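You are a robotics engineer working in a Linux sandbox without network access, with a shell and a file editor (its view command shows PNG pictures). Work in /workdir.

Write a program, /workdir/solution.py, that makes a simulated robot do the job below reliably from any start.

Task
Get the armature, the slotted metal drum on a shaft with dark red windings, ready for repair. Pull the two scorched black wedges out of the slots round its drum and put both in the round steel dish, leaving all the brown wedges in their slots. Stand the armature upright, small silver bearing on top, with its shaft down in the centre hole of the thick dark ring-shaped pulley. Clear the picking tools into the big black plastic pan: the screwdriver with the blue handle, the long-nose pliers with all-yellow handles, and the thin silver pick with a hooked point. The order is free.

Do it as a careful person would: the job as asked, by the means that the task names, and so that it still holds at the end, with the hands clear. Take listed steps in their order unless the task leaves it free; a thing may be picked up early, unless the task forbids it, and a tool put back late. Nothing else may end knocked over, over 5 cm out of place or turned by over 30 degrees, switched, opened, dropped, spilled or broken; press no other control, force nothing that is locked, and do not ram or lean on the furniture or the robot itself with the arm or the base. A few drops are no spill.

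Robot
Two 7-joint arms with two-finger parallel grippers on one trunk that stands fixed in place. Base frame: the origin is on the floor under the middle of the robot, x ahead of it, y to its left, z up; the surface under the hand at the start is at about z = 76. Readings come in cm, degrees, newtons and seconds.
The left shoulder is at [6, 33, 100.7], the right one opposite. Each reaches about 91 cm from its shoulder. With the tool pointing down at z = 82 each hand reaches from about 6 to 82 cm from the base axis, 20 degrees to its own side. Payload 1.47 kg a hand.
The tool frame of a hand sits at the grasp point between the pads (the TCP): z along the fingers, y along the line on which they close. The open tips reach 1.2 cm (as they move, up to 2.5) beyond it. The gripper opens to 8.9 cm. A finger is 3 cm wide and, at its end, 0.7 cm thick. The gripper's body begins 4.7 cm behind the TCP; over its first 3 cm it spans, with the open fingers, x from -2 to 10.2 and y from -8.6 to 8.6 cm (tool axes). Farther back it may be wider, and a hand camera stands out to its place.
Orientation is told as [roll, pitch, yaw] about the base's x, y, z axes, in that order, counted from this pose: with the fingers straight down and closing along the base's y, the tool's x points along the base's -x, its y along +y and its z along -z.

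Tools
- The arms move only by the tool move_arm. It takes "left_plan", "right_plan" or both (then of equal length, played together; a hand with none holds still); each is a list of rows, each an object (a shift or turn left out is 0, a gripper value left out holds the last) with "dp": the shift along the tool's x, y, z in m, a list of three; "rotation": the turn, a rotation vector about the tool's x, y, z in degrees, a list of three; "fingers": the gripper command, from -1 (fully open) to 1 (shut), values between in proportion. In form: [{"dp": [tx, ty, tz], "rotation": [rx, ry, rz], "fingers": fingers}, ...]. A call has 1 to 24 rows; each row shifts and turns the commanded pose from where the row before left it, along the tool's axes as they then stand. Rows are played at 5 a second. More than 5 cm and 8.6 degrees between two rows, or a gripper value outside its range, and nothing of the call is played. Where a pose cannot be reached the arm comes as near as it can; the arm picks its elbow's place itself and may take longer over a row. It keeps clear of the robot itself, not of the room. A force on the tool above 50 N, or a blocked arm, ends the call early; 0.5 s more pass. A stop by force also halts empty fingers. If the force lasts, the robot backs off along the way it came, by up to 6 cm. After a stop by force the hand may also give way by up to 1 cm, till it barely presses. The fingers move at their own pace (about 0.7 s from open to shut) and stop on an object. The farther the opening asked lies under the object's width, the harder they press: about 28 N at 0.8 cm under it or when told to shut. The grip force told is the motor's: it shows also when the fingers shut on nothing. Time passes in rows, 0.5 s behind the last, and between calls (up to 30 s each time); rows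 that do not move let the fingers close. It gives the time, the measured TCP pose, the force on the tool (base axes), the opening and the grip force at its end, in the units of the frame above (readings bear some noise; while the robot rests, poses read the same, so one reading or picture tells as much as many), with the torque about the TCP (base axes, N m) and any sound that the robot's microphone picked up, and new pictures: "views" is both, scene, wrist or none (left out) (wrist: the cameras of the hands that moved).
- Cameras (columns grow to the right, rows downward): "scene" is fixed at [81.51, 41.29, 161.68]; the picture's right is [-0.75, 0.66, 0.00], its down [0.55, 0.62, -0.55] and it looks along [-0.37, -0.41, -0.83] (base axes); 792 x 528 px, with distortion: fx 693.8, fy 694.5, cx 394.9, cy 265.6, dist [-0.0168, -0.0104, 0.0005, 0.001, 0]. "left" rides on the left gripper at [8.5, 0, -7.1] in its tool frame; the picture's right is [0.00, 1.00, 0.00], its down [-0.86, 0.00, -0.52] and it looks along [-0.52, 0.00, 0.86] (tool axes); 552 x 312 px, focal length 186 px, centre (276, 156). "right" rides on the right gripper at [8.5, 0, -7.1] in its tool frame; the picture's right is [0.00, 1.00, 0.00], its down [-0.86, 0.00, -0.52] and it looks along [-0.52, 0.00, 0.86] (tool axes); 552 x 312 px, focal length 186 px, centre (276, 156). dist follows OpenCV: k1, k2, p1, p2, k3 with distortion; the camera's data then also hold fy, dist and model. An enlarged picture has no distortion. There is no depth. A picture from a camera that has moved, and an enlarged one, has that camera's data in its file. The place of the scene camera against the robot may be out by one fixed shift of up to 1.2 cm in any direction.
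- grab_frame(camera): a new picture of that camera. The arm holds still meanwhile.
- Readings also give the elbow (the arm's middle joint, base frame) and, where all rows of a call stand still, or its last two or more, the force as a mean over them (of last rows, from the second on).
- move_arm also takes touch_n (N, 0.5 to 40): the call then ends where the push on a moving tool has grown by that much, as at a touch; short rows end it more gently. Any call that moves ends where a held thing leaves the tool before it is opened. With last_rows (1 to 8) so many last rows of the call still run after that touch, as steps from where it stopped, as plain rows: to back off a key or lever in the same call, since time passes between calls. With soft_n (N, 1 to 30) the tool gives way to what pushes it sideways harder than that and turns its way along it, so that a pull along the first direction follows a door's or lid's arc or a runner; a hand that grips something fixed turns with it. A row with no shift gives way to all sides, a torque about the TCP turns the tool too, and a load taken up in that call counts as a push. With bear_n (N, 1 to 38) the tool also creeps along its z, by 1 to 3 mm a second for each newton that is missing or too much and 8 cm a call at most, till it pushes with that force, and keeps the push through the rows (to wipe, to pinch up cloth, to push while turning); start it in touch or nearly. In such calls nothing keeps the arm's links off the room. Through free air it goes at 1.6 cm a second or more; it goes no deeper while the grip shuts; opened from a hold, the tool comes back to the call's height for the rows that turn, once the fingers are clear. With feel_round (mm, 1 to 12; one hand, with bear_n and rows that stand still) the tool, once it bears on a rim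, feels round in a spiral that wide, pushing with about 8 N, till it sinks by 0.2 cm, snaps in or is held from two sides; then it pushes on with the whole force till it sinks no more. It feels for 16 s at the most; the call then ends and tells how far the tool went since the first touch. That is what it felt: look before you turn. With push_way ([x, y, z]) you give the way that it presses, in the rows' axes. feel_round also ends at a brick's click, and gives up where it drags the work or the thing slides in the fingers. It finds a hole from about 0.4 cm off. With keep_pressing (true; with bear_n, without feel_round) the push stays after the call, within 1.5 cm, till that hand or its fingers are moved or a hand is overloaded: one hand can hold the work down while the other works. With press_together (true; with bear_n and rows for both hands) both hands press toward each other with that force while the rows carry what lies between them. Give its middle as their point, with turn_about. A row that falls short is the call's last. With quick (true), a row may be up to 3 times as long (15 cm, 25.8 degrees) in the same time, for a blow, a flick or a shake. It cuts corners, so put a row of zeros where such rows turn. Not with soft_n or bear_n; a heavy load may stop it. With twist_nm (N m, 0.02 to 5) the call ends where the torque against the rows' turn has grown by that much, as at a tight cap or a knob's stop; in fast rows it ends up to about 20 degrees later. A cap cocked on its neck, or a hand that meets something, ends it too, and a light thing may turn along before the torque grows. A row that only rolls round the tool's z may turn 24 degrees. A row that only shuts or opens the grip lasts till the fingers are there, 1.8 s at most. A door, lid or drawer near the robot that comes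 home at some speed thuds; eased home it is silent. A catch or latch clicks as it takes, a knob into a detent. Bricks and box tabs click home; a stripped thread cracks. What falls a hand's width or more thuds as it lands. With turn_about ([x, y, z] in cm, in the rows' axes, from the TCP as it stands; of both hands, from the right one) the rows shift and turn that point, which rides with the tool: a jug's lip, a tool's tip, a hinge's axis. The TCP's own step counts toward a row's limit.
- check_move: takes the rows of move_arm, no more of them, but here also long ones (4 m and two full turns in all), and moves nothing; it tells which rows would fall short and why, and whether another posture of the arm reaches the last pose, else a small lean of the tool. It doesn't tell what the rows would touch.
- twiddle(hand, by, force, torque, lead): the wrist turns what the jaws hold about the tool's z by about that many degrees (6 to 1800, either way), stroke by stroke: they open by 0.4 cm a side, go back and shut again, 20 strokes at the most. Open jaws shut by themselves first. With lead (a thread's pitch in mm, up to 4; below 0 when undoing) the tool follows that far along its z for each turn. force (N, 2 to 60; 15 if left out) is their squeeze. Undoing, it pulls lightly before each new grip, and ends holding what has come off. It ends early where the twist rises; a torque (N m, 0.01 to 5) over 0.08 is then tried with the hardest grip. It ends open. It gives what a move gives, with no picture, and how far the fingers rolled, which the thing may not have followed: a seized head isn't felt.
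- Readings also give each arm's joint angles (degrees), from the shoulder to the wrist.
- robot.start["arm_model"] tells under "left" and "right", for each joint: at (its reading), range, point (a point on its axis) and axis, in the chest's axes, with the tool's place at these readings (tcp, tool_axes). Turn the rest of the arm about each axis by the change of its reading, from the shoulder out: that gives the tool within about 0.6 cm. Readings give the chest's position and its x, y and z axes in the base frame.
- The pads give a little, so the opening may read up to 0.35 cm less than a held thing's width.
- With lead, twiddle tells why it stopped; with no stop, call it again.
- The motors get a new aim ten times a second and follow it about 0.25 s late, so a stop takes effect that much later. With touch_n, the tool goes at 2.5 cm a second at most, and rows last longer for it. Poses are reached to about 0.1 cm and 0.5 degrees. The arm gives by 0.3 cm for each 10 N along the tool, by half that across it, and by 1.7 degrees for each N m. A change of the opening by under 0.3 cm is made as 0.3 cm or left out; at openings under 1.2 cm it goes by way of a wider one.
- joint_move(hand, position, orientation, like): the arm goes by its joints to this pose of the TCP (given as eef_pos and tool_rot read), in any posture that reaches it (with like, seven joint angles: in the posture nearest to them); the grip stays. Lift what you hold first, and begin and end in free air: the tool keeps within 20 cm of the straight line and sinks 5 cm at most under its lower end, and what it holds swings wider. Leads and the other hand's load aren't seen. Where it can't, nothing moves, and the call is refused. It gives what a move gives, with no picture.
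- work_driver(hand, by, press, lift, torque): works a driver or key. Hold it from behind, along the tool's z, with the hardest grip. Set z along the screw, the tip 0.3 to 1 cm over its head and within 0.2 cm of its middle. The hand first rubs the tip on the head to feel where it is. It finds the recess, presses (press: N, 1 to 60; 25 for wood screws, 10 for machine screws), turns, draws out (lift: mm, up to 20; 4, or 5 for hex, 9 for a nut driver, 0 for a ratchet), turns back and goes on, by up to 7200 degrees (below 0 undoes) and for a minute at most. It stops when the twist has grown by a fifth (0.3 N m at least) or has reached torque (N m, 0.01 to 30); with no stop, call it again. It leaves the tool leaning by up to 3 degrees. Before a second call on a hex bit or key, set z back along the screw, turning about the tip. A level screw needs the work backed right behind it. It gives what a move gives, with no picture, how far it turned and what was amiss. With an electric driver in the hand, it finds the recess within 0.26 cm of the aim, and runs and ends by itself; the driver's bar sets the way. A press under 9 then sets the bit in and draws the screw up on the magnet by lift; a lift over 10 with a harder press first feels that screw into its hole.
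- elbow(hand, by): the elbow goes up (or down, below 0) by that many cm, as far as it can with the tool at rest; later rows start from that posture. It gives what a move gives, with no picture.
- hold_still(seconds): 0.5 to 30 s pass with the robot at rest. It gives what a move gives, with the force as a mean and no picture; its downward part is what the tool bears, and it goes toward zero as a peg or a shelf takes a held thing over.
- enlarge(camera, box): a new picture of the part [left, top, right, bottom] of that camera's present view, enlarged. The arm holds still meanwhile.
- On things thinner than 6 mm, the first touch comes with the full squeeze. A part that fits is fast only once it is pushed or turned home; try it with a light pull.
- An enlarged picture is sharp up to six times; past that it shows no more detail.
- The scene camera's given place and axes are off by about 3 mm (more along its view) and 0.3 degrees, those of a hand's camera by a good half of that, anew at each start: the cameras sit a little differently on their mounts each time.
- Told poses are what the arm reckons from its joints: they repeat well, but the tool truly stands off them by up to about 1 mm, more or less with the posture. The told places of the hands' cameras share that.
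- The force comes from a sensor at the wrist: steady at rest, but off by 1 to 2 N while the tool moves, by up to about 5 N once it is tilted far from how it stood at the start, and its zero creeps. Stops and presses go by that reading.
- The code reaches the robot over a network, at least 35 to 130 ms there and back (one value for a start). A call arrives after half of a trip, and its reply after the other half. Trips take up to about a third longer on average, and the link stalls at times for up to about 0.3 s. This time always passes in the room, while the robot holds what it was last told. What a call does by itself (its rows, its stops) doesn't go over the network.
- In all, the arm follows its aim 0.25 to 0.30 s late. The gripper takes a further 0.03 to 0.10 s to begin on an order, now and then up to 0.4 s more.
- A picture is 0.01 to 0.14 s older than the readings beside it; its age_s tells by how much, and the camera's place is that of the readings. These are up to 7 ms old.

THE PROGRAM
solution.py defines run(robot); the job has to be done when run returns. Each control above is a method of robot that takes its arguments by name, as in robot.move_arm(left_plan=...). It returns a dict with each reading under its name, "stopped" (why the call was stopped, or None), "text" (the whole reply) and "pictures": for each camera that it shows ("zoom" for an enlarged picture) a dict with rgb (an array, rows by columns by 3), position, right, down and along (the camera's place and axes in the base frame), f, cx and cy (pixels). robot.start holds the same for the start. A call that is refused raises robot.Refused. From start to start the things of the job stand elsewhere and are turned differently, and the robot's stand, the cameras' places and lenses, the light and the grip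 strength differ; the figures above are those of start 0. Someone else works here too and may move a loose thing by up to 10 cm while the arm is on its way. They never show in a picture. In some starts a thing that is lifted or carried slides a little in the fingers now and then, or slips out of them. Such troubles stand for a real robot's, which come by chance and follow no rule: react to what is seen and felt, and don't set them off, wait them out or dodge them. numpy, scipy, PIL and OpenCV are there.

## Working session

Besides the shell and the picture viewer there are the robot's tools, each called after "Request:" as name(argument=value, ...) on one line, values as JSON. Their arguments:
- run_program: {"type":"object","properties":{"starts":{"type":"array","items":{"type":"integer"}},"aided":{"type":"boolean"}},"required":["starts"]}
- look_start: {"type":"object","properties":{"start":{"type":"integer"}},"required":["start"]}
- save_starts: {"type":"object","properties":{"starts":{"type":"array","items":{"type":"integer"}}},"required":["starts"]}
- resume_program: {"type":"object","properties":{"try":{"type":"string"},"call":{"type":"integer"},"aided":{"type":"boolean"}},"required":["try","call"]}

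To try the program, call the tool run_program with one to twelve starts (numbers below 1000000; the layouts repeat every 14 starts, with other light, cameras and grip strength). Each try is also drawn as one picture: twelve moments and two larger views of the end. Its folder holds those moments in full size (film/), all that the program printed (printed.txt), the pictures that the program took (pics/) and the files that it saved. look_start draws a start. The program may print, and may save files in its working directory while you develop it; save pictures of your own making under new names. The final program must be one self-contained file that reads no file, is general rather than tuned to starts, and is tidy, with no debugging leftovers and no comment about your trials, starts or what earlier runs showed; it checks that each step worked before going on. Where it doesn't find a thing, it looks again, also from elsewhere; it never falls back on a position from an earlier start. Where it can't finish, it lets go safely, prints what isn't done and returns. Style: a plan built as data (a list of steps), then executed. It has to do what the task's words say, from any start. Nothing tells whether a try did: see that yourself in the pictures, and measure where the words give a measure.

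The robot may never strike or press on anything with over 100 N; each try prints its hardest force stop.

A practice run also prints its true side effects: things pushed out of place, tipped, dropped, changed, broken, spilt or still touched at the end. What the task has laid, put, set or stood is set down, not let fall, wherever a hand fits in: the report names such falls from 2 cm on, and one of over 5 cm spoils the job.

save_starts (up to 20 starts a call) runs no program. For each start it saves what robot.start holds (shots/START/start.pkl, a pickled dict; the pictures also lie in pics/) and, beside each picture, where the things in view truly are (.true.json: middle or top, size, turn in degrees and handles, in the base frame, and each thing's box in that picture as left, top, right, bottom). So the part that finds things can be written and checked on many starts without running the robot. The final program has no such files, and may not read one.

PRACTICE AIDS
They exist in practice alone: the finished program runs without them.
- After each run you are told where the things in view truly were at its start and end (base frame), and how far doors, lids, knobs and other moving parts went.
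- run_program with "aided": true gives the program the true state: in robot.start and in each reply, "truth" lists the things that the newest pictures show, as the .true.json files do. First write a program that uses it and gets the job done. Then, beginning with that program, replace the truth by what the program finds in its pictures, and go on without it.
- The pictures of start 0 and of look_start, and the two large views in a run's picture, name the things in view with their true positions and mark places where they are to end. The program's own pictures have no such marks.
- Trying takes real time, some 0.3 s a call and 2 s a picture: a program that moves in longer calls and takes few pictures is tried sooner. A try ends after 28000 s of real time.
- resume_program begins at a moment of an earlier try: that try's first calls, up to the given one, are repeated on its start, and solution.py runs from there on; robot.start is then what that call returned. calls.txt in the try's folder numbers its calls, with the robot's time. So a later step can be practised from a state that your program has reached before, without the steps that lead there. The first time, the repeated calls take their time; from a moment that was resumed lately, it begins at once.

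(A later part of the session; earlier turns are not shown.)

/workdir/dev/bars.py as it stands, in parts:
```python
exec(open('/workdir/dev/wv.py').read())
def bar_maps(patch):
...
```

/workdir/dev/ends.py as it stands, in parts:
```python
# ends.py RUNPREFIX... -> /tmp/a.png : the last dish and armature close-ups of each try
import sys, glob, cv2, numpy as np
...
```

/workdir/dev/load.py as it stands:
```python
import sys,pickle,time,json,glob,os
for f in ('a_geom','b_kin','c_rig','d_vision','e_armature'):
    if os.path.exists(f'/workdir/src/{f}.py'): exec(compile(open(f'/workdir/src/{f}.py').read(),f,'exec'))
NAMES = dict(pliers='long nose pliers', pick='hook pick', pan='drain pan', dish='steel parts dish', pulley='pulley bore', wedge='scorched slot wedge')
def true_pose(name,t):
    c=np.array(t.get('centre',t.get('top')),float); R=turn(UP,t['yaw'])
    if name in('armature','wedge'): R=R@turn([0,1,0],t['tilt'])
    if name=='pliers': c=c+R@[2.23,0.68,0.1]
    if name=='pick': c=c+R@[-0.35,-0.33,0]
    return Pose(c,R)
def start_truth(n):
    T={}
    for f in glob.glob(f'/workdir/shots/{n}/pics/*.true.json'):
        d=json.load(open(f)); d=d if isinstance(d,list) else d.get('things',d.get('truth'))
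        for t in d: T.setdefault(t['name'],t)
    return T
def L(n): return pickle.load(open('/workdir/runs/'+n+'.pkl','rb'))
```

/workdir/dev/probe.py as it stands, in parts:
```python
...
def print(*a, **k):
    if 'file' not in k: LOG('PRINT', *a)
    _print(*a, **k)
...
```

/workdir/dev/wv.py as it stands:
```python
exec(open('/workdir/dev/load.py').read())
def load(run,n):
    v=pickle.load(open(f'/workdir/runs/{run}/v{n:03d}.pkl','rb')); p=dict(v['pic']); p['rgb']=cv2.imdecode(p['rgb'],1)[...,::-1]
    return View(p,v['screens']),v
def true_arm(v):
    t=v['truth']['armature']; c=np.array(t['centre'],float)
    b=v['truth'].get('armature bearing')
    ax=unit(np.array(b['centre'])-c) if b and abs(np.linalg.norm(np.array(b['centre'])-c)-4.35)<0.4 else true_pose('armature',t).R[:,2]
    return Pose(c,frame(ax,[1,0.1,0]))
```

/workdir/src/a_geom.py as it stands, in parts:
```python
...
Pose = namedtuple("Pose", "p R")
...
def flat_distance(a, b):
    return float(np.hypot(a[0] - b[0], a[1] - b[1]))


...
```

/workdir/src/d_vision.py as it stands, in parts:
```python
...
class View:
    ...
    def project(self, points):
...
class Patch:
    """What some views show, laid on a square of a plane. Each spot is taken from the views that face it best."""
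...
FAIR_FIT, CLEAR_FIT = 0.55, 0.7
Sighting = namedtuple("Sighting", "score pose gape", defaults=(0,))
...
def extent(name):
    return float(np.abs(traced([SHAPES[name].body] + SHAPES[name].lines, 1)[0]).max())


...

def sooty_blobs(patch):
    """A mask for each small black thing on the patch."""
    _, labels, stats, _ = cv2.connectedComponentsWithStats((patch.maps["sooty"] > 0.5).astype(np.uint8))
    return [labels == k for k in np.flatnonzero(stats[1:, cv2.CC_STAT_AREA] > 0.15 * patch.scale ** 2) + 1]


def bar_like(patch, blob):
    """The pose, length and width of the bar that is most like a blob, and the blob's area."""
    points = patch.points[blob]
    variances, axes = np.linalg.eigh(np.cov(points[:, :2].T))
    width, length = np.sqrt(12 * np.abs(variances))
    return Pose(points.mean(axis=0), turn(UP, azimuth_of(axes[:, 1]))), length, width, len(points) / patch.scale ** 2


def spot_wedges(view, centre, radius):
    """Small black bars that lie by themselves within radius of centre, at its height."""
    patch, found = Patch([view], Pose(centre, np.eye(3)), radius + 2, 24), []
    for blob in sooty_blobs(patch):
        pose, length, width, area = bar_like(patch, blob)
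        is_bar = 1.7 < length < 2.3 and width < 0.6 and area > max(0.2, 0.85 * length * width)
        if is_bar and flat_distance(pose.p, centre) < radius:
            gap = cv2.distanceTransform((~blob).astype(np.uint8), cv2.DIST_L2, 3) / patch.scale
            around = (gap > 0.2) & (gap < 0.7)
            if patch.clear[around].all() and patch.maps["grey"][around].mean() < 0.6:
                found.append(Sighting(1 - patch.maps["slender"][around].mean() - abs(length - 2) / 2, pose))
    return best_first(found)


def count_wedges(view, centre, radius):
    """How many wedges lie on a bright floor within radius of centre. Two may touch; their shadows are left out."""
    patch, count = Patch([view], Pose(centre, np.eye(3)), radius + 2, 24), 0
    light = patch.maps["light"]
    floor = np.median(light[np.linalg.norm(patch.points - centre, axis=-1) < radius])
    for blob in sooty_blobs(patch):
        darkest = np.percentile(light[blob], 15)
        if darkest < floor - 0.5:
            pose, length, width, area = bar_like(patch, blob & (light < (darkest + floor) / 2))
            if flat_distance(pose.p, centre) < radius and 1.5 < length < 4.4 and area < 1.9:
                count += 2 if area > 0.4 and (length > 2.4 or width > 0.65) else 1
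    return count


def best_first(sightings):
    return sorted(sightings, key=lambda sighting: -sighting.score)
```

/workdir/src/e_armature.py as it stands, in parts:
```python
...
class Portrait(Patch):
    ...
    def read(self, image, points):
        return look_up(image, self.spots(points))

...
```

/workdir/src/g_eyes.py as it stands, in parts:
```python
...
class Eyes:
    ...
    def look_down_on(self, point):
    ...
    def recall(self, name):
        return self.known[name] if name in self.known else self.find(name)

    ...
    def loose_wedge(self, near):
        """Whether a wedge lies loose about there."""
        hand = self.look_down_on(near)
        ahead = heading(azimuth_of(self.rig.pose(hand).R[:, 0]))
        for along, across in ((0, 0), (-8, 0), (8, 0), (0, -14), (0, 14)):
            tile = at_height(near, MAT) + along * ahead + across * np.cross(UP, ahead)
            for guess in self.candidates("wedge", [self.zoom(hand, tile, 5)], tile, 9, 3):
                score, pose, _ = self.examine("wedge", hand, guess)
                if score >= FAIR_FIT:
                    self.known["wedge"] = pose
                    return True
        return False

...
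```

```bash
cd /workdir; cat > /tmp/an.py <<'E'
import pickle,numpy as np,collections
R=sum([pickle.load(open('/tmp/bars%d.pkl'%k,'rb')) for k in (0,1)],[])
P=[r for r in R if r['true']]; N=[r for r in R if not r['true']]
print(len(P),len(N))
g=collections.defaultdict(list)
for r in P: g[(r['f'].split('/')[-2],tuple(np.round(r['true'],0)[:2]),r['true'][2])].append(r)
for k,rs in g.items():
    ok=[r for r in rs if r['score']>0]
    m=lambda n:np.round(np.median([r[n] for r in ok],axis=0),2) if ok else None
    print(k[0],[int(x) for x in k[1]],k[2],len(rs),'old %.1f'%np.mean([r['old']>.55 for r in rs]),'new',np.round(np.percentile([r['score'] for r in rs],[0,50,100]),2),m('parts'),'dark',m('dark'),'so',m('sooty'),'bl',m('black'),'wi',m('wine'),'rg',m('rgrey'),'rs',m('rslender'))
print('negatives')
N.sort(key=lambda r:-r['score'])
for r in N[:40]: print(r['f'].split('/')[-2:],np.round(r['p'][:2],1),'%.2f'%r['score'],np.round(r['parts'],2),'old %.2f'%r['old'],*['%s %.2f'%(n,r[n]) for n in ('dark','sooty','black','wine','rgrey','rslender')],int(r['foc']))
E
python3 /tmp/an.py
```

```text
315 1918
014_start21 [55, -15] 76.7 6 old 0.5 new [0.   0.41 0.52] [0.49 0.73 0.14] dark 1.18 so 0.98 bl 1.0 wi 0.0 rg 0.01 rs 0.1
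014_start24 [66, -3] 76.7 3 old 1.0 new [0.5  0.52 0.61] [0.55 0.59 0.08] dark 0.84 so 1.0 bl 1.0 wi 0.0 rg 0.0 rs 0.03
014_start30 [72, -2] 77.4 25 old 0.3 new [0.   0.24 0.68] [0.44 0.53 0.07] dark 0.84 so 0.98 bl 1.0 wi 0.0 rg 0.14 rs 0.29
017_start24 [66, -3] 76.7 4 old 0.8 new [0.29 0.42 0.55] [0.54 0.48 0.09] dark 0.89 so 0.94 bl 0.96 wi 0.0 rg 0.02 rs 0.08
017_start39 [52, -28] 76.1 3 old 1.0 new [1.11 1.13 1.14] [1.14 1.18 0.03] dark 1.26 so 1.0 bl 1.0 wi 0.0 rg 0.0 rs 0.0
017_start39 [40, -40] 77.5 1 old 0.0 new [1.66 1.66 1.66] [1.75 1.71 0.1 ] dark 1.94 so 1.0 bl 1.0 wi 0.0 rg 1.0 rs 0.0
017_start62 [70, -2] 76.6 33 old 0.7 new [0.   0.36 0.67] [0.59 0.47 0.18] dark 0.69 so 0.9 bl 0.94 wi 0.0 rg 0.0 rs 0.21
017_start77 [58, -15] 76.7 3 old 1.0 new [0.49 0.51 0.61] [0.57 0.69 0.14] dark 0.95 so 1.0 bl 1.0 wi 0.0 rg 0.0 rs 0.01
017_start77 [58, -15] 76.6 9 old 1.0 new [0.69 0.69 0.73] [0.71 0.71 0.02] dark 0.88 so 1.0 bl 1.0 wi 0.0 rg 0.0 rs 0.02
017_start77 [58, -16] 76.6 6 old 1.0 new [0.7  0.74 0.75] [0.76 0.75 0.02] dark 0.91 so 1.0 bl 1.0 wi 0.0 rg 0.0 rs 0.04
017_start77 [67, -14] 76.6 23 old 1.0 new [0.62 0.74 0.77] [0.78 0.75 0.03] dark 0.82 so 1.0 bl 1.0 wi 0.0 rg 0.0 rs 0.0
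017_start77 [67, -15] 76.6 6 old 1.0 new [0.72 0.76 0.79] [0.78 0.78 0.02] dark 0.83 so 1.0 bl 1.0 wi 0.0 rg 0.0 rs 0.0
020_start62 [60, 1] 76.7 8 old 0.1 new [0.19 0.3  0.45] [0.37 0.5  0.07] dark 1.02 so 0.92 bl 1.0 wi 0.0 rg 0.0 rs 0.27
020_start62 [63, -4] 77.4 10 old 0.0 new [0. 0. 0.] None dark None so None bl None wi None rg None rs None
020_start77 [57, -14] 76.7 3 old 1.0 new [0.5  0.5  0.55] [0.55 0.55 0.08] dark 0.93 so 0.99 bl 1.0 wi 0.0 rg 0.0 rs 0.0
020_start77 [57, -14] 76.6 3 old 1.0 new [0.67 0.68 0.7 ] [0.7  0.69 0.02] dark 1.02 so 1.0 bl 1.0 wi 0.0 rg 0.0 rs 0.0
020_start77 [53, -16] 76.1 7 old 1.0 new [0.65 0.78 0.85] [1.08 0.8  0.06] dark 1.22 so 1.0 bl 1.0 wi 0.0 rg 0.37 rs 0.04
020_start77 [46, -19] 76.1 3 old 1.0 new [1.02 1.02 1.04] [1.05 1.06 0.06] dark 1.3 so 1.0 bl 1.0 wi 0.0 rg 0.44 rs 0.0
020_start77 [46, -20] 76.1 14 old 0.8 new [0.   0.97 1.01] [1.06 1.03 0.07] dark 1.35 so 1.0 bl 1.0 wi 0.0 rg 0.34 rs 0.0
020_start77 [47, -18] 76.1 4 old 1.0 new [0.95 1.03 1.07] [1.14 1.06 0.05] dark 1.29 so 1.0 bl 1.0 wi 0.0 rg 0.31 rs 0.0
020_start77 [48, -18] 76.1 3 old 1.0 new [0.94 1.08 1.1 ] [1.19 1.1  0.02] dark 1.27 so 1.0 bl 1.0 wi 0.0 rg 0.38 rs 0.0
020_start77 [47, -19] 76.1 3 old 1.0 new [0.88 0.96 0.96] [1.09 0.97 0.04] dark 1.26 so 1.0 bl 1.0 wi 0.0 rg 0.32 rs 0.0
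020_start85 [40, -36] 76.2 6 old 0.8 new [0.   0.68 0.69] [0.72 0.82 0.09] dark 1.1 so 0.99 bl 1.0 wi 0.0 rg 0.0 rs 0.09
023_start77 [48, -6] 76.2 2 old 1.0 new [0.74 0.75 0.75] [0.8  0.93 0.11] dark 1.04 so 1.0 bl 1.0 wi 0.0 rg 0.47 rs 0.0
023_start77 [48, -6] 76.1 4 old 0.5 new [1.13 1.14 1.17] [1.16 1.2  0.03] dark 1.25 so 1.0 bl 1.0 wi 0.0 rg 0.59 rs 0.0
023_start77 [47, -6] 76.1 2 old 1.0 new [1.15 1.15 1.16] [1.17 1.18 0.04] dark 1.24 so 1.0 bl 1.0 wi 0.0 rg 0.52 rs 0.0
023_start77 [47, -4] 76.1 11 old 0.6 new [1.11 1.15 1.24] [1.18 1.17 0.03] dark 1.23 so 1.0 bl 1.0 wi 0.0 rg 0.54 rs 0.0
023_start77 [48, -4] 76.1 2 old 0.5 new [1.16 1.19 1.22] [1.22 1.2  0.03] dark 1.26 so 1.0 bl 1.0 wi 0.0 rg 0.52 rs 0.0
023_start77 [48, -1] 76.1 7 old 0.3 new [1.14 1.15 1.32] [1.19 1.17 0.02] dark 1.22 so 1.0 bl 1.0 wi 0.0 rg 0.61 rs 0.0
023_start77 [47, 0] 76.1 2 old 0.5 new [1.11 1.11 1.12] [1.15 1.13 0.04] dark 1.2 so 1.0 bl 1.0 wi 0.0 rg 0.73 rs 0.0
023_start77 [47, -1] 76.1 3 old 0.7 new [1.14 1.15 1.17] [1.17 1.18 0.03] dark 1.22 so 1.0 bl 1.0 wi 0.0 rg 0.45 rs 0.0
023_start77 [47, 8] 76.1 9 old 0.6 new [1.   1.05 1.1 ] [1.07 1.21 0.06] dark 1.26 so 1.0 bl 1.0 wi 0.0 rg 0.51 rs 0.12
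023_start77 [50, 10] 76.1 6 old 0.0 new [0.71 0.83 0.9 ] [0.95 0.92 0.21] dark 1.57 so 1.0 bl 1.0 wi 0.0 rg 0.29 rs 0.4
028_start121 [53, -10] 76.1 8 old 1.0 new [1.09 1.14 1.17] [1.15 1.15 0.02] dark 1.23 so 1.0 bl 1.0 wi 0.0 rg 0.02 rs 0.05
028_start121 [44, -9] 76.1 3 old 1.0 new [1.06 1.07 1.08] [1.13 1.09 0.03] dark 1.23 so 1.0 bl 1.0 wi 0.0 rg 0.06 rs 0.0
028_start121 [56, -6] 76.7 6 old 0.0 new [0.35 0.5  0.62] [0.56 0.74 0.13] dark 1.2 so 0.98 bl 0.99 wi 0.0 rg 0.0 rs 0.35
028_start122 [47, -25] 77.5 2 old 0.0 new [1.43 1.43 1.43] [1.52 1.48 0.1 ] dark 1.13 so 1.0 bl 1.0 wi 0.0 rg 1.0 rs 0.02
028_start123 [57, -25] 76.2 3 old 1.0 new [0.61 0.64 0.67] [0.71 0.84 0.13] dark 0.96 so 1.0 bl 1.0 wi 0.0 rg 0.0 rs 0.02
028_start123 [68, -2] 76.7 3 old 1.0 new [0.34 0.36 0.37] [0.4  0.6  0.08] dark 0.75 so 0.91 bl 0.93 wi 0.0 rg 0.0 rs 0.06
028_start124 [56, -20] 76.7 3 old 1.0 new [0.37 0.38 0.41] [0.41 0.7  0.07] dark 1.24 so 0.95 bl 0.97 wi 0.0 rg 0.0 rs 0.35
028_start124 [56, -20] 76.6 3 old 1.0 new [0.62 0.63 0.71] [0.7  0.64 0.02] dark 1.2 so 1.0 bl 1.0 wi 0.0 rg 0.0 rs 0.0
028_start124 [59, -15] 76.6 9 old 1.0 new [0.67 0.7  0.72] [0.71 0.73 0.02] dark 0.83 so 1.0 bl 1.0 wi 0.0 rg 0.0 rs 0.04
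028_start124 [59, -14] 76.6 15 old 1.0 new [0.57 0.61 0.67] [0.64 0.73 0.02] dark 0.85 so 1.0 bl 1.0 wi 0.0 rg 0.0 rs 0.01
028_start124 [58, -13] 76.6 3 old 1.0 new [0.64 0.64 0.64] [0.65 0.69 0.03] dark 0.82 so 1.0 bl 1.0 wi 0.0 rg 0.0 rs 0.01
028_start124 [48, -30] 76.1 7 old 0.9 new [0.18 1.19 1.2 ] [1.21 1.2  0.02] dark 1.28 so 1.0 bl 1.0 wi 0.0 rg 0.0 rs 0.0
028_start124 [47, -25] 76.2 3 old 1.0 new [0.63 0.7  0.73] [0.76 0.96 0.11] dark 1.09 so 1.0 bl 1.0 wi 0.0 rg 0.0 rs 0.21
031_start9 [47, 4] 76.2 3 old 1.0 new [0.58 0.66 0.72] [0.76 0.85 0.21] dark 1.09 so 1.0 bl 1.0 wi 0.0 rg 0.16 rs 0.0
031_start9 [46, 3] 76.2 1 old 1.0 new [0.57 0.57 0.57] [0.71 0.84 0.28] dark 1.08 so 1.0 bl 1.0 wi 0.0 rg 0.14 rs 0.02
032_start9 [58, -9] 76.6 4 old 1.0 new [0.61 0.61 0.62] [0.63 0.74 0.04] dark 1.14 so 1.0 bl 1.0 wi 0.0 rg 0.0 rs 0.06
032_start9 [59, -9] 76.6 1 old 1.0 new [0.67 0.67 0.67] [0.69 0.69 0.03] dark 1.16 so 1.0 bl 1.0 wi 0.0 rg 0.0 rs 0.02
028_start122 [71, 10] 77.5 2 old 0.0 new [0. 0. 0.] None dark None so None bl None wi None rg None rs None
031_start9 [46, 4] 76.2 1 old 1.0 new [0.7 0.7 0.7] [0.78 0.97 0.16] dark 1.19 so 1.0 bl 1.0 wi 0.0 rg 0.11 rs 0.01
032_start9 [58, -10] 76.6 1 old 1.0 new [0.68 0.68 0.68] [0.74 0.75 0.12] dark 1.15 so 1.0 bl 1.0 wi 0.0 rg 0.0 rs 0.0
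negatives
['017_start39', 'v070.pkl'] [76.5  1.8] 1.32 [1.51 1.4  0.16] old 0.00 dark 2.19 sooty 0.96 black 0.97 wine 0.01 rgrey 0.58 rslender 0.57 911
['017_start62', 'v290.pkl'] [71.2  8.2] 1.21 [1.82 1.37 0.31] old 0.00 dark 1.97 sooty 1.00 black 1.00 wine 0.00 rgrey 0.96 rslender 0.27 787
['023_start77', 'v096.pkl'] [47.8 -1.6] 1.21 [1.21 1.21 0.  ] old 0.00 dark 1.23 sooty 1.00 black 1.00 wine 0.00 rgrey 0.13 rslender 0.00 4114
['014_start21', 'v069.pkl'] [72.2  5.9] 1.17 [1.28 1.29 0.21] old 0.00 dark 1.74 sooty 0.72 black 0.79 wine 0.00 rgrey 0.94 rslender 0.57 907
['014_start21', 'v104.pkl'] [74.6 -1.1] 1.17 [1.47 1.37 0.4 ] old 0.00 dark 2.00 sooty 0.35 black 0.50 wine 0.19 rgrey 0.90 rslender 0.93 909
['014_start30', 'v146.pkl'] [75.3  4.5] 1.14 [1.37 1.24 0.21] old 0.00 dark 1.79 sooty 0.63 black 0.72 wine 0.25 rgrey 1.00 rslender 0.47 185
['014_start21', 'v048.pkl'] [71.9  1.7] 1.12 [1.26 1.24 0.24] old 0.00 dark 1.90 sooty 0.95 black 0.96 wine 0.00 rgrey 1.00 rslender 0.28 908
['014_start21', 'v070.pkl'] [72.1  5.9] 1.12 [1.31 1.26 0.28] old 0.00 dark 1.74 sooty 0.83 black 0.87 wine 0.00 rgrey 0.95 rslender 0.57 904
['012_start10', 'v032.pkl'] [77.1 16.1] 1.07 [1.29 1.27 0.4 ] old 0.00 dark 1.74 sooty 0.34 black 0.50 wine 0.00 rgrey 0.93 rslender 0.64 1115
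['028_start122', 'v044.pkl'] [81.3  8.8] 1.06 [1.33 1.24 0.35] old 0.00 dark 2.08 sooty 0.87 black 0.91 wine 0.00 rgrey 0.94 rslender 0.22 914
['014_start30', 'v180.pkl'] [75.   3.8] 1.06 [1.34 1.14 0.16] old 0.00 dark 1.43 sooty 0.65 black 0.74 wine 0.00 rgrey 1.00 rslender 0.71 1115
['028_start122', 'v056.pkl'] [77.6 12.6] 1.05 [1.21 1.2  0.3 ] old 0.00 dark 1.91 sooty 0.84 black 0.88 wine 0.02 rgrey 1.00 rslender 0.55 906
['012_start10', 'v041.pkl'] [77.2 16.1] 1.04 [1.25 1.25 0.41] old 0.00 dark 1.68 sooty 0.35 black 0.51 wine 0.02 rgrey 0.96 rslender 0.59 1115
['017_start39', 'v070.pkl'] [76.2  3.6] 1.04 [1.3  1.15 0.23] old 0.00 dark 1.90 sooty 1.00 black 1.00 wine 0.00 rgrey 0.79 rslender 0.57 911
['028_start122', 'v068.pkl'] [77.6 12.6] 1.03 [1.21 1.07 0.07] old 0.00 dark 1.92 sooty 0.82 black 0.86 wine 0.07 rgrey 1.00 rslender 0.54 910
['017_start62', 'v111.pkl'] [71.1  8.9] 1.03 [1.66 1.21 0.36] old 0.00 dark 2.05 sooty 0.83 black 0.87 wine 0.12 rgrey 0.94 rslender 0.16 185
['014_start30', 'v112.pkl'] [75.   3.8] 1.03 [1.29 1.12 0.19] old 0.00 dark 1.76 sooty 0.64 black 0.73 wine 0.02 rgrey 1.00 rslender 0.70 910
['014_start30', 'v064.pkl'] [73.5 11.9] 1.02 [1.44 1.2  0.37] old 0.00 dark 1.87 sooty 0.80 black 0.85 wine 0.00 rgrey 0.76 rslender 0.62 914
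['014_start21', 'v110.pkl'] [72.   2.2] 1.01 [1.17 1.07 0.1 ] old 0.00 dark 1.82 sooty 0.93 black 0.95 wine 0.00 rgrey 1.00 rslender 0.45 908
['014_start21', 'v069.pkl'] [73.9  7.1] 1.01 [1.4  1.14 0.25] old 0.00 dark 1.84 sooty 0.28 black 0.44 wine 0.06 rgrey 0.93 rslender 0.80 907
['017_start62', 'v049.pkl'] [75.3  4.1] 1.01 [1.25 1.19 0.36] old 0.00 dark 2.00 sooty 0.98 black 0.98 wine 0.06 rgrey 0.62 rslender 0.46 185
['014_start30', 'v138.pkl'] [75.   3.8] 1.01 [1.37 1.22 0.42] old 0.00 dark 1.49 sooty 0.66 black 0.74 wine 0.00 rgrey 1.00 rslender 0.74 1115
['017_start62', 'v049.pkl'] [73.   5.1] 1.00 [1.15 1.05 0.1 ] old 0.00 dark 1.93 sooty 0.92 black 0.94 wine 0.03 rgrey 0.93 rslender 0.13 185
['012_start10', 'v069.pkl'] [77.1 16.1] 1.00 [1.33 1.28 0.56] old 0.00 dark 1.76 sooty 0.28 black 0.46 wine 0.01 rgrey 0.93 rslender 0.65 1115
['012_start10', 'v047.pkl'] [77.2 16.1] 1.00 [1.13 1.18 0.26] old 0.00 dark 1.67 sooty 0.42 black 0.56 wine 0.02 rgrey 0.94 rslender 0.61 1115
['014_start30', 'v123.pkl'] [73.1  5.9] 1.00 [1.29 1.09 0.18] old 0.00 dark 1.77 sooty 0.60 black 0.70 wine 0.37 rgrey 1.00 rslender 0.35 185
['014_start30', 'v163.pkl'] [75.8  4.1] 0.99 [1.27 1.23 0.47] old 0.00 dark 1.83 sooty 0.71 black 0.78 wine 0.00 rgrey 1.00 rslender 0.46 911
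['012_start10', 'v029.pkl'] [77.1 16.1] 0.99 [1.13 1.16 0.28] old 0.00 dark 1.67 sooty 0.48 black 0.61 wine 0.07 rgrey 0.93 rslender 0.58 710
['012_start10', 'v030.pkl'] [77.1 16.1] 0.98 [1.18 1.2  0.4 ] old 0.00 dark 1.68 sooty 0.36 black 0.52 wine 0.09 rgrey 0.93 rslender 0.60 709
['017_start62', 'v040.pkl'] [72.1  8.3] 0.98 [1.25 1.02 0.09] old 0.00 dark 1.86 sooty 0.74 black 0.80 wine 0.02 rgrey 1.00 rslender 0.35 1115
['014_start21', 'v112.pkl'] [71.8  4.1] 0.98 [1.36 1.02 0.08] old 0.00 dark 1.73 sooty 0.99 black 1.00 wine 0.00 rgrey 1.00 rslender 0.49 911
['014_start30', 'v085.pkl'] [75.4  5.1] 0.98 [1.16 1.09 0.22] old 0.00 dark 1.59 sooty 1.00 black 1.00 wine 0.00 rgrey 1.00 rslender 0.54 908
['017_start62', 'v084.pkl'] [71.8  9.6] 0.98 [1.39 1.11 0.27] old 0.00 dark 1.82 sooty 0.85 black 0.89 wine 0.02 rgrey 0.98 rslender 0.30 1115
['014_start30', 'v109.pkl'] [75.4  5.2] 0.97 [1.14 1.05 0.16] old 0.00 dark 1.23 sooty 1.00 black 1.00 wine 0.01 rgrey 1.00 rslender 0.65 913
['014_start21', 'v048.pkl'] [73.1  6.3] 0.97 [1.23 1.06 0.17] old 0.00 dark 1.78 sooty 0.99 black 0.99 wine 0.00 rgrey 0.91 rslender 0.29 908
['014_start30', 'v131.pkl'] [75.4  5.2] 0.97 [1.19 1.1  0.25] old 0.00 dark 1.28 sooty 1.00 black 1.00 wine 0.01 rgrey 1.00 rslender 0.65 913
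['017_start62', 'v040.pkl'] [71.9 10.4] 0.97 [1.46 1.15 0.37] old 0.00 dark 1.89 sooty 0.68 black 0.76 wine 0.03 rgrey 0.80 rslender 0.32 1115
['014_start30', 'v119.pkl'] [75.7  4.1] 0.96 [1.25 1.24 0.55] old 0.00 dark 1.84 sooty 0.77 black 0.82 wine 0.00 rgrey 1.00 rslender 0.44 912
['014_start30', 'v057.pkl'] [74.9  3.8] 0.96 [1.3  1.14 0.36] old 0.00 dark 1.79 sooty 0.64 black 0.73 wine 0.00 rgrey 0.82 rslender 0.93 910
['017_start39', 'v070.pkl'] [78.  -0.5] 0.96 [1.19 1.14 0.35] old 0.00 dark 1.95 sooty 0.58 black 0.68 wine 0.00 rgrey 0.79 rslender 0.79 911
```

```bash
cd /workdir; cat > /tmp/an2.py <<'E'
import pickle,numpy as np,collections,cv2
exec(open('/workdir/dev/wv.py').read())
R=sum([pickle.load(open('/tmp/bars%d.pkl'%k,'rb')) for k in (0,1)],[])
gate=lambda r:r['score']>0.28 and r['sooty']>.85 and r['black']>.88 and r['rgrey']<.75 and r['rslender']<.45 and r['parts'][2]<.3 and r['foc']>400
P=[r for r in R if r['true'] and r['true'][2]<77 and r['foc']>400]; N=[r for r in R if not r['true'] and gate(r)]
print(len(P),'old',sum(r['old']>.55 for r in P),'new',sum(gate(r) for r in P),'neg',len(N), 'old neg',sum(r['old']>.55 for r in R if not r['true']))
g=collections.defaultdict(list)
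for r in N: g[(r['f'].split('/')[-2],int(round(r['p'][0]/2)),int(round(r['p'][1]/2)))].append(r)
tiles=[]
for k,rs in sorted(g.items(),key=lambda kv:-max(r['score'] for r in kv[1])):
    r=max(rs,key=lambda r:r['score']); view,v=load(r['f'].split('/')[-2],int(r['f'][-7:-4]))
    t=np.arange(-60,60)/24; pts=r['p']+t[None,:,None]*np.array([1,0,0])+t[:,None,None]*np.array([0,1,0])
    im=cv2.remap(view.rgb,view.project(pts).astype(np.float32),None,cv2.INTER_LINEAR)[...,::-1].astype(np.uint8).copy()
    cv2.putText(im,'%d %.2f n%d'%(len(tiles),r['score'],len(rs)),(2,12),0,.4,(0,255,255),1); tiles.append(im)
    if len(tiles)<=24: print(len(tiles)-1,r['f'].split('/')[-2:],np.round(r['p'][:2],1),'%.2f'%r['score'],np.round(r['parts'],2),'old %.2f'%r['old'],*['%s %.2f'%(n,r[n]) for n in ('dark','sooty','rgrey','rslender')])
tiles=tiles[:48]
while len(tiles)%12: tiles.append(0*tiles[0])
cv2.imwrite('/tmp/a.png',np.vstack([np.hstack(tiles[i:i+12]) for i in range(0,len(tiles),12)]))
E
python3 /tmp/an2.py
```

```text
259 old 211 new 229 neg 46 old neg 3
0 ['023_start77', 'v096.pkl'] [47.8 -1.6] 1.21 [1.21 1.21 0.  ] old 0.00 dark 1.23 sooty 1.00 rgrey 0.13 rslender 0.00
1 ['020_start77', 'v070.pkl'] [ 46.2 -20.4] 0.94 [1.05 1.   0.12] old 0.98 dark 1.50 sooty 1.00 rgrey 0.00 rslender 0.00
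2 ['020_start85', 'v045.pkl'] [ 40.3 -35. ] 0.64 [0.66 0.67 0.03] old 0.84 dark 1.09 sooty 1.00 rgrey 0.00 rslender 0.09
3 ['014_start21', 'v052.pkl'] [76.5 10.8] 0.61 [0.65 0.65 0.08] old 0.00 dark 0.94 sooty 0.96 rgrey 0.29 rslender 0.09
4 ['017_start39', 'v074.pkl'] [81.  11.2] 0.59 [0.62 0.64 0.07] old 0.00 dark 0.95 sooty 0.86 rgrey 0.16 rslender 0.05
5 ['023_start77', 'v090.pkl'] [51.4  9.1] 0.55 [0.61 0.68 0.11] old 0.00 dark 1.12 sooty 0.87 rgrey 0.31 rslender 0.29
6 ['014_start21', 'v131.pkl'] [ 54.6 -16.1] 0.51 [0.53 0.7  0.04] old 0.89 dark 1.14 sooty 1.00 rgrey 0.22 rslender 0.03
7 ['014_start21', 'v073.pkl'] [76.3 11.1] 0.49 [0.51 0.52 0.03] old 0.00 dark 0.82 sooty 0.91 rgrey 0.15 rslender 0.06
8 ['014_start30', 'v091.pkl'] [76.6 16.4] 0.48 [0.52 0.49 0.02] old 0.00 dark 0.87 sooty 0.89 rgrey 0.14 rslender 0.07
9 ['023_start77', 'v121.pkl'] [51.4  8.9] 0.47 [0.56 0.61 0.18] old 0.00 dark 0.97 sooty 0.86 rgrey 0.15 rslender 0.23
10 ['023_start77', 'v046.pkl'] [51.9  4.4] 0.46 [0.66 0.57 0.22] old 0.00 dark 1.05 sooty 0.93 rgrey 0.32 rslender 0.00
11 ['014_start21', 'v053.pkl'] [74.8 11.7] 0.46 [0.51 0.53 0.1 ] old 0.00 dark 0.79 sooty 0.90 rgrey 0.00 rslender 0.36
12 ['014_start30', 'v090.pkl'] [74.4 -6.5] 0.46 [0.52 0.55 0.13] old 0.00 dark 1.46 sooty 0.98 rgrey 0.47 rslender 0.44
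13 ['017_start39', 'v073.pkl'] [75.3 -4.7] 0.43 [0.49 0.45 0.03] old 0.00 dark 0.77 sooty 1.00 rgrey 0.20 rslender 0.40
14 ['014_start30', 'v116.pkl'] [67.8 22. ] 0.42 [0.49 0.74 0.14] old 0.00 dark 0.84 sooty 0.95 rgrey 0.43 rslender 0.42
15 ['014_start21', 'v083.pkl'] [67.6 12.9] 0.40 [0.55 0.5  0.19] old 0.00 dark 1.39 sooty 0.88 rgrey 0.50 rslender 0.15
16 ['014_start30', 'v061.pkl'] [68.8 18.1] 0.39 [0.61 0.44 0.11] old 0.00 dark 1.42 sooty 0.91 rgrey 0.48 rslender 0.20
17 ['014_start30', 'v164.pkl'] [75.2 -6.8] 0.39 [0.56 0.46 0.16] old 0.00 dark 1.04 sooty 0.87 rgrey 0.50 rslender 0.39
18 ['014_start21', 'v058.pkl'] [67.7 16.9] 0.39 [0.53 0.71 0.28] old 0.00 dark 0.87 sooty 1.00 rgrey 0.50 rslender 0.33
19 ['023_start77', 'v183.pkl'] [47.8 10.1] 0.38 [0.45 0.61 0.13] old 0.00 dark 0.73 sooty 0.86 rgrey 0.60 rslender 0.44
20 ['014_start30', 'v190.pkl'] [53.3 23.1] 0.38 [0.5  0.8  0.24] old 0.00 dark 1.81 sooty 1.00 rgrey 0.00 rslender 0.43
21 ['023_start77', 'v192.pkl'] [ 34.8 -19.6] 0.37 [0.51 0.51 0.28] old 0.00 dark 0.75 sooty 0.96 rgrey 0.53 rslender 0.39
22 ['014_start30', 'v091.pkl'] [83.5 19.5] 0.37 [0.57 0.51 0.28] old 0.00 dark 1.12 sooty 0.99 rgrey 0.43 rslender 0.18
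23 ['014_start30', 'v161.pkl'] [73.7  3.4] 0.36 [0.67 0.43 0.14] old 0.00 dark 1.47 sooty 1.00 rgrey 0.49 rslender 0.20
```

View /tmp/a.png

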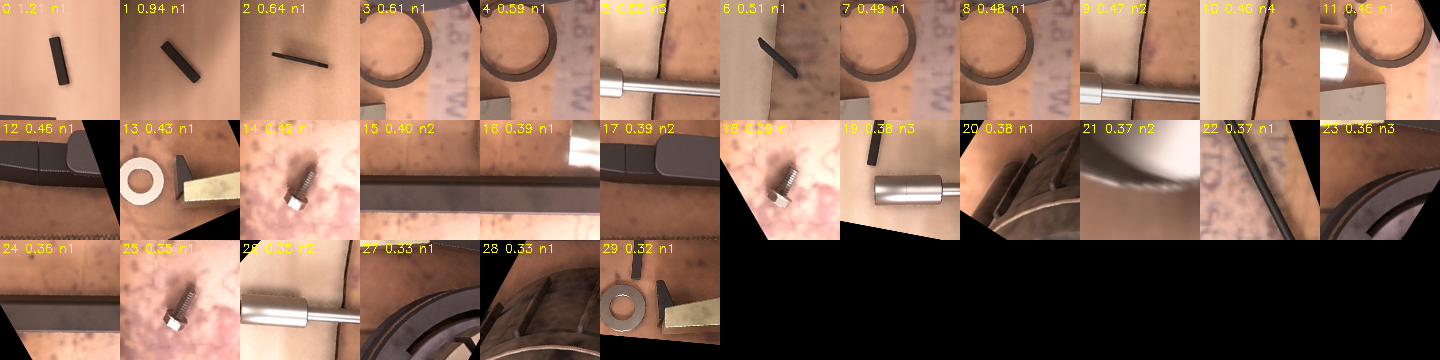

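```bash
cd /workdir; cat > dev/bars2.py <<'E'
exec(open('/workdir/dev/wv.py').read())
def blobs_of(patch, mask):
    _, labels, stats, _ = cv2.connectedComponentsWithStats(mask.astype(np.uint8))
    return [labels == k for k in np.flatnonzero(stats[1:, cv2.CC_STAT_AREA] > 0.15 * patch.scale ** 2) + 1]
def cands(view, centre, radius):
    patch, found = Patch([view], Pose(centre, np.eye(3)), radius + 2, 24), []
    light, m = patch.maps['light'], patch.maps
    for whole in sooty_blobs(patch):
        if whole.sum() > 6 * 24 ** 2: continue
        darkest = np.percentile(light[whole], 10)
        for depth in (9, 0.4, 0.28, 0.18):
            for blob in blobs_of(patch, whole & (light < darkest + depth)):
                pose, length, width, area = bar_like(patch, blob)
                if 1.6 < length < 2.4 and width < 0.6 and area > 0.15 and flat_distance(pose.p, centre) < radius:
                    gap = cv2.distanceTransform((~blob).astype(np.uint8), cv2.DIST_L2, 3) / patch.scale
                    around = (gap > 0.2) & (gap < 0.7)
                    if not patch.clear[around].all(): continue
                    along = (patch.points - pose.p) @ pose.R
                    ends = [around & (np.abs(along[..., 1]) < 0.15) & (s * along[..., 0] > 0) for s in (1, -1)]
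                    own = np.median(light[blob])
                    found.append(dict(p=pose.p, depth=depth, length=length, width=width, area=area, fill=area / length / width, grey=m['grey'][around].mean(), slender=m['slender'][around].mean(),
                         ends=min(np.median(light[e]) for e in ends) - own, c10=np.percentile(light[around], 10) - own, c30=np.percentile(light[around], 30) - own, whole=whole.sum() / 576, red=np.median(m['red'][blob]), bgrey=m['grey'][blob].mean()))
    return found, patch
if __name__ == '__main__':
    rows = []
    for f, c, loose, foc in pickle.load(open('/workdir/runs/looseset.pkl', 'rb'))[int(sys.argv[1])::2]:
        view, v = load(f.split('/')[-2], int(f[-7:-4]))
        found, patch = cands(view, c, 8)
        expect = lambda w: view.eye + (np.array(w) - view.eye) * (76.5 - view.eye[2]) / (w[2] - view.eye[2])
        ok = cv2.erode(patch.clear, np.ones((61, 61), np.uint8), borderValue=0) > 0
        vis = []
        for w in loose:
            d = np.linalg.norm(patch.points[..., :2] - expect(w)[:2], axis=-1); ij = np.unravel_index(d.argmin(), d.shape)
            if d.min() < .2 and ok[ij] and flat_distance(expect(w), c) < 8: vis.append(w)
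        for r in found: r['true'] = next((w for w in loose if flat_distance(expect(w), r['p']) < 1.0), None)
        rows.append(dict(f=f, foc=foc, vis=vis, found=found))
    pickle.dump(rows, open('/tmp/barsb%s.pkl' % sys.argv[1], 'wb'))
E
(OMP_NUM_THREADS=1 python3 dev/bars2.py 0 & OMP_NUM_THREADS=1 python3 dev/bars2.py 1; wait) 2>&1 | tail -3
cat > /tmp/an3.py <<'E'
import pickle,numpy as np,collections,cv2,sys
exec(open('/workdir/dev/wv.py').read())
R=[r for r in sum([pickle.load(open('/tmp/barsb%d.pkl'%k,'rb')) for k in (0,1)],[]) if r['foc']>400]
def shape(c): return 1.7<c['length']<2.3 and c['area']>.2 and c['fill']>.85
def old(c): return shape(c) and c['depth']==9 and c['grey']<.6 and 1-c['slender']-abs(c['length']-2)/2>=.55
def new(c): return shape(c) and (c['grey']<.6 or c['slender']<.1) and 1-c['slender']-abs(c['length']-2)/2>=.5 and c['ends']>.35
for nm,t in (('old',old),('new',new)):
    g=collections.defaultdict(list); neg=[]
    for r in R:
        for w in r['vis']:
            if w[2]<77: g[(r['f'].split('/')[-2],int(w[0]),int(w[1]))].append(any(t(c) and c['true']==w for c in r['found']))
        neg+=[(r,c) for c in r['found'] if t(c) and not c['true']]
    print(nm,sum(map(sum,g.values())),'of',sum(map(len,g.values())),[(k,sum(v),len(v)) for k,v in g.items() if np.mean(v)<.7],'neg',len(neg))
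tiles=[];seen=set()
for r,c in neg:
    if (r['f'],int(c['p'][0])) in seen: continue
    seen.add((r['f'],int(c['p'][0])))
    view,v=load(r['f'].split('/')[-2],int(r['f'][-7:-4]))
    t=np.arange(-60,60)/24; pts=c['p']+t[None,:,None]*np.array([1,0,0])+t[:,None,None]*np.array([0,1,0])
    im=cv2.remap(view.rgb,view.project(pts).astype(np.float32),None,cv2.INTER_LINEAR)[...,::-1].astype(np.uint8).copy()
    cv2.putText(im,'%d'%len(tiles),(2,12),0,.4,(0,255,255),1); tiles.append(im)
    print(len(tiles)-1,r['f'].split('/')[-2:],*['%s %.2f'%(n,c[n]) for n in ('depth','length','width','fill','grey','slender','ends','c10','c30','whole')])
while len(tiles)%12 or not tiles: tiles.append(np.zeros((120,120,3),np.uint8))
cv2.imwrite('/tmp/a.png',np.vstack([np.hstack(tiles[i:i+12]) for i in range(0,len(tiles),12)]))
for r in R:
    for c in r['found']:
        if c['true'] and r['f'].split('/')[-2]=='028_start121' and c['true'][0]>55: print(r['f'][-8:],*['%s %.2f'%(n,c[n]) for n in ('depth','length','width','fill','grey','slender','ends','c10','c30','whole')])
E
python3 /tmp/an3.py
```

```text
old 213 of 258 [(('014_start21', 54, -15), 4, 6), (('020_start62', 59, 0), 1, 8), (('023_start77', 47, -6), 1, 2), (('023_start77', 46, -4), 1, 3), (('023_start77', 46, -3), 2, 4), (('023_start77', 47, -3), 1, 2), (('023_start77', 47, 0), 2, 8), (('023_start77', 46, 0), 2, 3), (('023_start77', 46, 8), 5, 9), (('023_start77', 50, 9), 0, 4), (('028_start121', 55, -5), 0, 6)] neg 1
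new 217 of 258 [(('017_start24', 65, -3), 1, 3), (('017_start62', 69, -2), 0, 28), (('020_start62', 59, 0), 5, 8), (('023_start77', 50, 9), 0, 4)] neg 12
0 ['014_start21', 'v108.pkl'] depth 0.28 length 2.25 width 0.25 fill 0.95 grey 0.11 slender 0.36 ends 0.64 c10 0.11 c30 0.46 whole 0.55
1 ['014_start30', 'v087.pkl'] depth 9.00 length 2.19 width 0.17 fill 0.95 grey 0.18 slender 0.38 ends 0.50 c10 0.11 c30 0.34 whole 0.35
2 ['020_start62', 'v120.pkl'] depth 0.28 length 1.89 width 0.48 fill 0.89 grey 0.19 slender 0.33 ends 0.41 c10 0.41 c30 0.45 whole 4.42
3 ['020_start77', 'v070.pkl'] depth 0.18 length 1.77 width 0.35 fill 1.00 grey 0.00 slender 0.01 ends 1.03 c10 1.03 c30 1.06 whole 1.03
4 ['020_start62', 'v034.pkl'] depth 0.28 length 1.89 width 0.46 fill 0.89 grey 0.20 slender 0.35 ends 0.40 c10 0.41 c30 0.44 whole 4.05
5 ['020_start62', 'v054.pkl'] depth 0.40 length 1.93 width 0.49 fill 0.88 grey 0.19 slender 0.33 ends 0.41 c10 0.42 c30 0.46 whole 2.76
6 ['028_start122', 'v070.pkl'] depth 0.40 length 2.23 width 0.34 fill 0.90 grey 0.03 slender 0.38 ends 0.90 c10 0.24 c30 0.64 whole 0.99
v088.pkl depth 0.40 length 1.84 width 0.14 fill 1.00 grey 0.00 slender 0.28 ends 0.97 c10 0.71 c30 0.96 whole 1.00
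v088.pkl depth 0.28 length 1.88 width 0.11 fill 0.97 grey 0.00 slender 0.29 ends 1.08 c10 0.80 c30 1.06 whole 1.00
v088.pkl depth 0.18 length 1.82 width 0.09 fill 0.98 grey 0.00 slender 0.28 ends 1.11 c10 0.83 c30 1.09 whole 1.00
v102.pkl depth 0.40 length 1.84 width 0.14 fill 0.97 grey 0.00 slender 0.28 ends 1.02 c10 0.75 c30 0.99 whole 0.97
v102.pkl depth 0.28 length 1.75 width 0.11 fill 0.98 grey 0.00 slender 0.28 ends 1.13 c10 0.84 c30 1.09 whole 0.97
v141.pkl depth 0.28 length 1.87 width 0.22 fill 1.00 grey 0.00 slender 0.26 ends 0.65 c10 0.39 c30 0.62 whole 0.88
v141.pkl depth 0.18 length 1.90 width 0.16 fill 1.00 grey 0.00 slender 0.27 ends 0.67 c10 0.41 c30 0.65 whole 0.88
v081.pkl depth 0.28 length 1.87 width 0.24 fill 0.96 grey 0.00 slender 0.26 ends 0.63 c10 0.39 c30 0.62 whole 0.91
v081.pkl depth 0.18 length 1.87 width 0.17 fill 0.98 grey 0.00 slender 0.27 ends 0.68 c10 0.42 c30 0.65 whole 0.91
v107.pkl depth 0.28 length 1.86 width 0.25 fill 0.94 grey 0.00 slender 0.27 ends 0.59 c10 0.36 c30 0.58 whole 0.88
v107.pkl depth 0.18 length 1.94 width 0.16 fill 0.98 grey 0.00 slender 0.28 ends 0.66 c10 0.40 c30 0.63 whole 0.88
v116.pkl depth 0.40 length 1.91 width 0.15 fill 0.95 grey 0.00 slender 0.28 ends 0.99 c10 0.71 c30 0.97 whole 0.98
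v116.pkl depth 0.28 length 1.85 width 0.11 fill 0.96 grey 0.00 slender 0.28 ends 1.08 c10 0.79 c30 1.05 whole 0.98
v116.pkl depth 0.18 length 1.89 width 0.09 fill 0.91 grey 0.00 slender 0.29 ends 1.13 c10 0.84 c30 1.10 whole 0.98
```

```bash
cd /workdir; python3 - <<'E'
s=open('/tmp/an3.py').read()
s=s.replace("def new(c): return shape(c) and (c['grey']<.6 or c['slender']<.1) and 1-c['slender']-abs(c['length']-2)/2>=.5 and c['ends']>.35","def new(c): return shape(c) and c['depth']>.2 and c['whole']<2 and c['grey']*(c['slender']>.1)<.6 and 1-c['slender']-abs(c['length']-2)/2>=.55")
s=s[:s.index("for r in R:\n    for c in r['found']:\n        if c['true']")]
open('/tmp/an3.py','w').write(s)
E
python3 /tmp/an3.py; grep -n "FAIR_FIT, \|FAIR_FIT =" src/*.py
```

```text
old 213 of 258 [(('014_start21', 54, -15), 4, 6), (('020_start62', 59, 0), 1, 8), (('023_start77', 47, -6), 1, 2), (('023_start77', 46, -4), 1, 3), (('023_start77', 46, -3), 2, 4), (('023_start77', 47, -3), 1, 2), (('023_start77', 47, 0), 2, 8), (('023_start77', 46, 0), 2, 3), (('023_start77', 46, 8), 5, 9), (('023_start77', 50, 9), 0, 4), (('028_start121', 55, -5), 0, 6)] neg 1
new 240 of 258 [(('020_start62', 59, 0), 5, 8), (('023_start77', 50, 9), 0, 4)] neg 4
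0 ['014_start30', 'v110.pkl'] depth 0.28 length 2.09 width 0.17 fill 0.91 grey 0.41 slender 0.38 ends 0.33 c10 0.07 c30 0.29 whole 1.42
1 ['023_start77', 'v187.pkl'] depth 9.00 length 2.10 width 0.09 fill 1.01 grey 0.27 slender 0.38 ends 0.15 c10 0.12 c30 0.29 whole 0.20
src/d_vision.py:151:FAIR_FIT, CLEAR_FIT = 0.55, 0.7
```

```bash
cd /workdir; for t in 0.33 0.4 0.45; do sed "s/^def new(c): return shape(c) and/def new(c): return c['c30']>$t and shape(c) and/" /tmp/an3.py > /tmp/an4.py; python3 /tmp/an4.py | tail -n +2; done
```

```text
new 240 of 258 [(('020_start62', 59, 0), 5, 8), (('023_start77', 50, 9), 0, 4)] neg 0
new 239 of 258 [(('020_start62', 59, 0), 4, 8), (('023_start77', 50, 9), 0, 4)] neg 0
new 239 of 258 [(('020_start62', 59, 0), 4, 8), (('023_start77', 50, 9), 0, 4)] neg 0
```

```bash
cd /workdir; cat dev/ed.py; python3 - <<'E'
import sys; sys.path.insert(0,'dev')
s=open('src/d_vision.py').read()
a=s.index('def sooty_blobs(patch):'); b=s.index('def bar_like(')
s=s[:a]+'''def blobs(patch, mask):
    """A mask for each part of a mask that hangs together and is more than a speck."""
    _, labels, stats, _ = cv2.connectedComponentsWithStats(mask.astype(np.uint8))
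    return [labels == k for k in np.flatnonzero(stats[1:, cv2.CC_STAT_AREA] > 0.15 * patch.scale ** 2) + 1]


def sooty_blobs(patch):
    """Masks of the small black things on the patch, and of their darkest parts, as a stain may cling to one."""
    light = patch.maps["light"]
    for blob in blobs(patch, patch.maps["sooty"] > 0.5):
        if blob.sum() < 2 * patch.scale ** 2:
            yield blob
            for depth in (0.4, 0.28):
                yield from blobs(patch, blob & (light < np.percentile(light[blob], 10) + depth))


'''+s[b:]
a=s.index('def spot_wedges('); b=s.index('def count_wedges(')
s=s[:a]+'''def spot_wedges(view, centre, radius):
    """Small black bars that lie by themselves within radius of centre, at its height."""
    patch, found = Patch([view], Pose(centre, np.eye(3)), radius + 2, 24), []
    light = patch.maps["light"]
    for blob in sooty_blobs(patch):
        pose, length, width, area = bar_like(patch, blob)
        is_bar = 1.7 < length < 2.3 and width < 0.6 and area > max(0.2, 0.85 * length * width)
        is_new = all(flat_distance(pose.p, other.pose.p) > 1 for other in found)
        if is_bar and is_new and flat_distance(pose.p, centre) < radius:
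            gap = cv2.distanceTransform((~blob).astype(np.uint8), cv2.DIST_L2, 3) / patch.scale
            around = (gap > 0.2) & (gap < 0.7)
            clutter = patch.maps["slender"][around].mean()
            is_gap_in_metal = patch.maps["grey"][around].mean() > 0.6 and clutter > 0.1
            stands_out = np.percentile(light[around], 30) > np.median(light[blob]) + 0.4
            if patch.clear[around].all() and stands_out and not is_gap_in_metal:
                found.append(Sighting(1 - clutter - abs(length - 2) / 2, pose))
    return best_first(found)


'''+s[b:]
s=s.replace('''    for blob in sooty_blobs(patch):
        darkest = np.percentile(light[blob], 15)''','''    for blob in blobs(patch, patch.maps["sooty"] > 0.5):
        darkest = np.percentile(light[blob], 15)''')
open('src/d_vision.py','w').write(s)
s=open('src/g_eyes.py').read()
old='''                if score >= FAIR_FIT:
                    self.known["wedge"] = pose
'''
new='''                if score >= FAIR_FIT and flat_distance(pose.p, dish.p) > extent("dish"):
                    self.known["wedge"] = pose
'''
assert old in s; s=s.replace(old,new)
old='''        """Whether a wedge lies loose about there."""
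        hand = self.look_down_on(near)
'''
new='''        """Whether a wedge lies loose about there, outside the dish."""
        dish, hand = self.recall("dish"), self.look_down_on(near)
'''
assert old in s; s=s.replace(old,new)
open('src/g_eyes.py','w').write(s)
E
cat > /tmp/ev.py <<'E'
exec(open('/workdir/dev/wv.py').read())
pos=neg=tot=0
rows=sum([pickle.load(open('/tmp/barsb%d.pkl'%k,'rb')) for k in (0,1)],[]); vis={r['f']:r['vis'] for r in rows}
for f,c,loose,foc in pickle.load(open('/workdir/runs/looseset.pkl','rb'))[int(sys.argv[1])::2]:
    view,v=load(f.split('/')[-2],int(f[-7:-4]))
    found=[s for s in spot_wedges(view,c,8) if s.score>=.55]
    expect=lambda w: view.eye+(np.array(w)-view.eye)*(76.5-view.eye[2])/(w[2]-view.eye[2])
    for w in vis[f]:
        if w[2]<77 and foc>400: tot+=1; pos+=any(flat_distance(expect(w),s.pose.p)<1 for s in found)
    for s in found:
        if all(flat_distance(expect(w),s.pose.p)>1 for w in loose): neg+=1; print('neg',f,s.score,s.pose.p.round(1),int(foc))
print(pos,tot,neg)
E
(OMP_NUM_THREADS=1 python3 /tmp/ev.py 0 & OMP_NUM_THREADS=1 python3 /tmp/ev.py 1; wait); grep -n "def extent" -A4 src/*.py; grep -n '"dish": Shape' -A3 src/*.py
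```

```text
def edit(p,*pairs):
    p='/workdir/src/'+p; s=open(p).read()
    for a,b in pairs:
        if isinstance(a,tuple):
            i=s.index(a[0]); j=s.index(a[1],i) if a[1] else len(s); s=s[:i]+b+s[j:]
        else:
            assert a in s,(p,a); s=s.replace(a,b)
    open(p,'w').write(s)
121 132 0
118 126 0
src/d_vision.py:180:def extent(name):
src/d_vision.py-181-    return float(np.abs(traced([SHAPES[name].body] + SHAPES[name].lines, 1)[0]).max())
src/d_vision.py-182-
src/d_vision.py-183-
src/d_vision.py-184-def stencils(shape, yaw, scale):
src/d_vision.py:146:    "dish": Shape(TABLE + 4.2, 0, 0.7, "grey", body=arc(7.4)),
src/d_vision.py-147-    "pan": Shape(
src/d_vision.py-148-        TABLE + 5.8, 180, 0.5, "black",
src/d_vision.py-149-        body=[(11, 0)] + arc(2.6, 0, 90, (8.4, 5.4)) + arc(2.6, 90, 180, (-8.4, 5.4)) + [(-11, 0)]),
```

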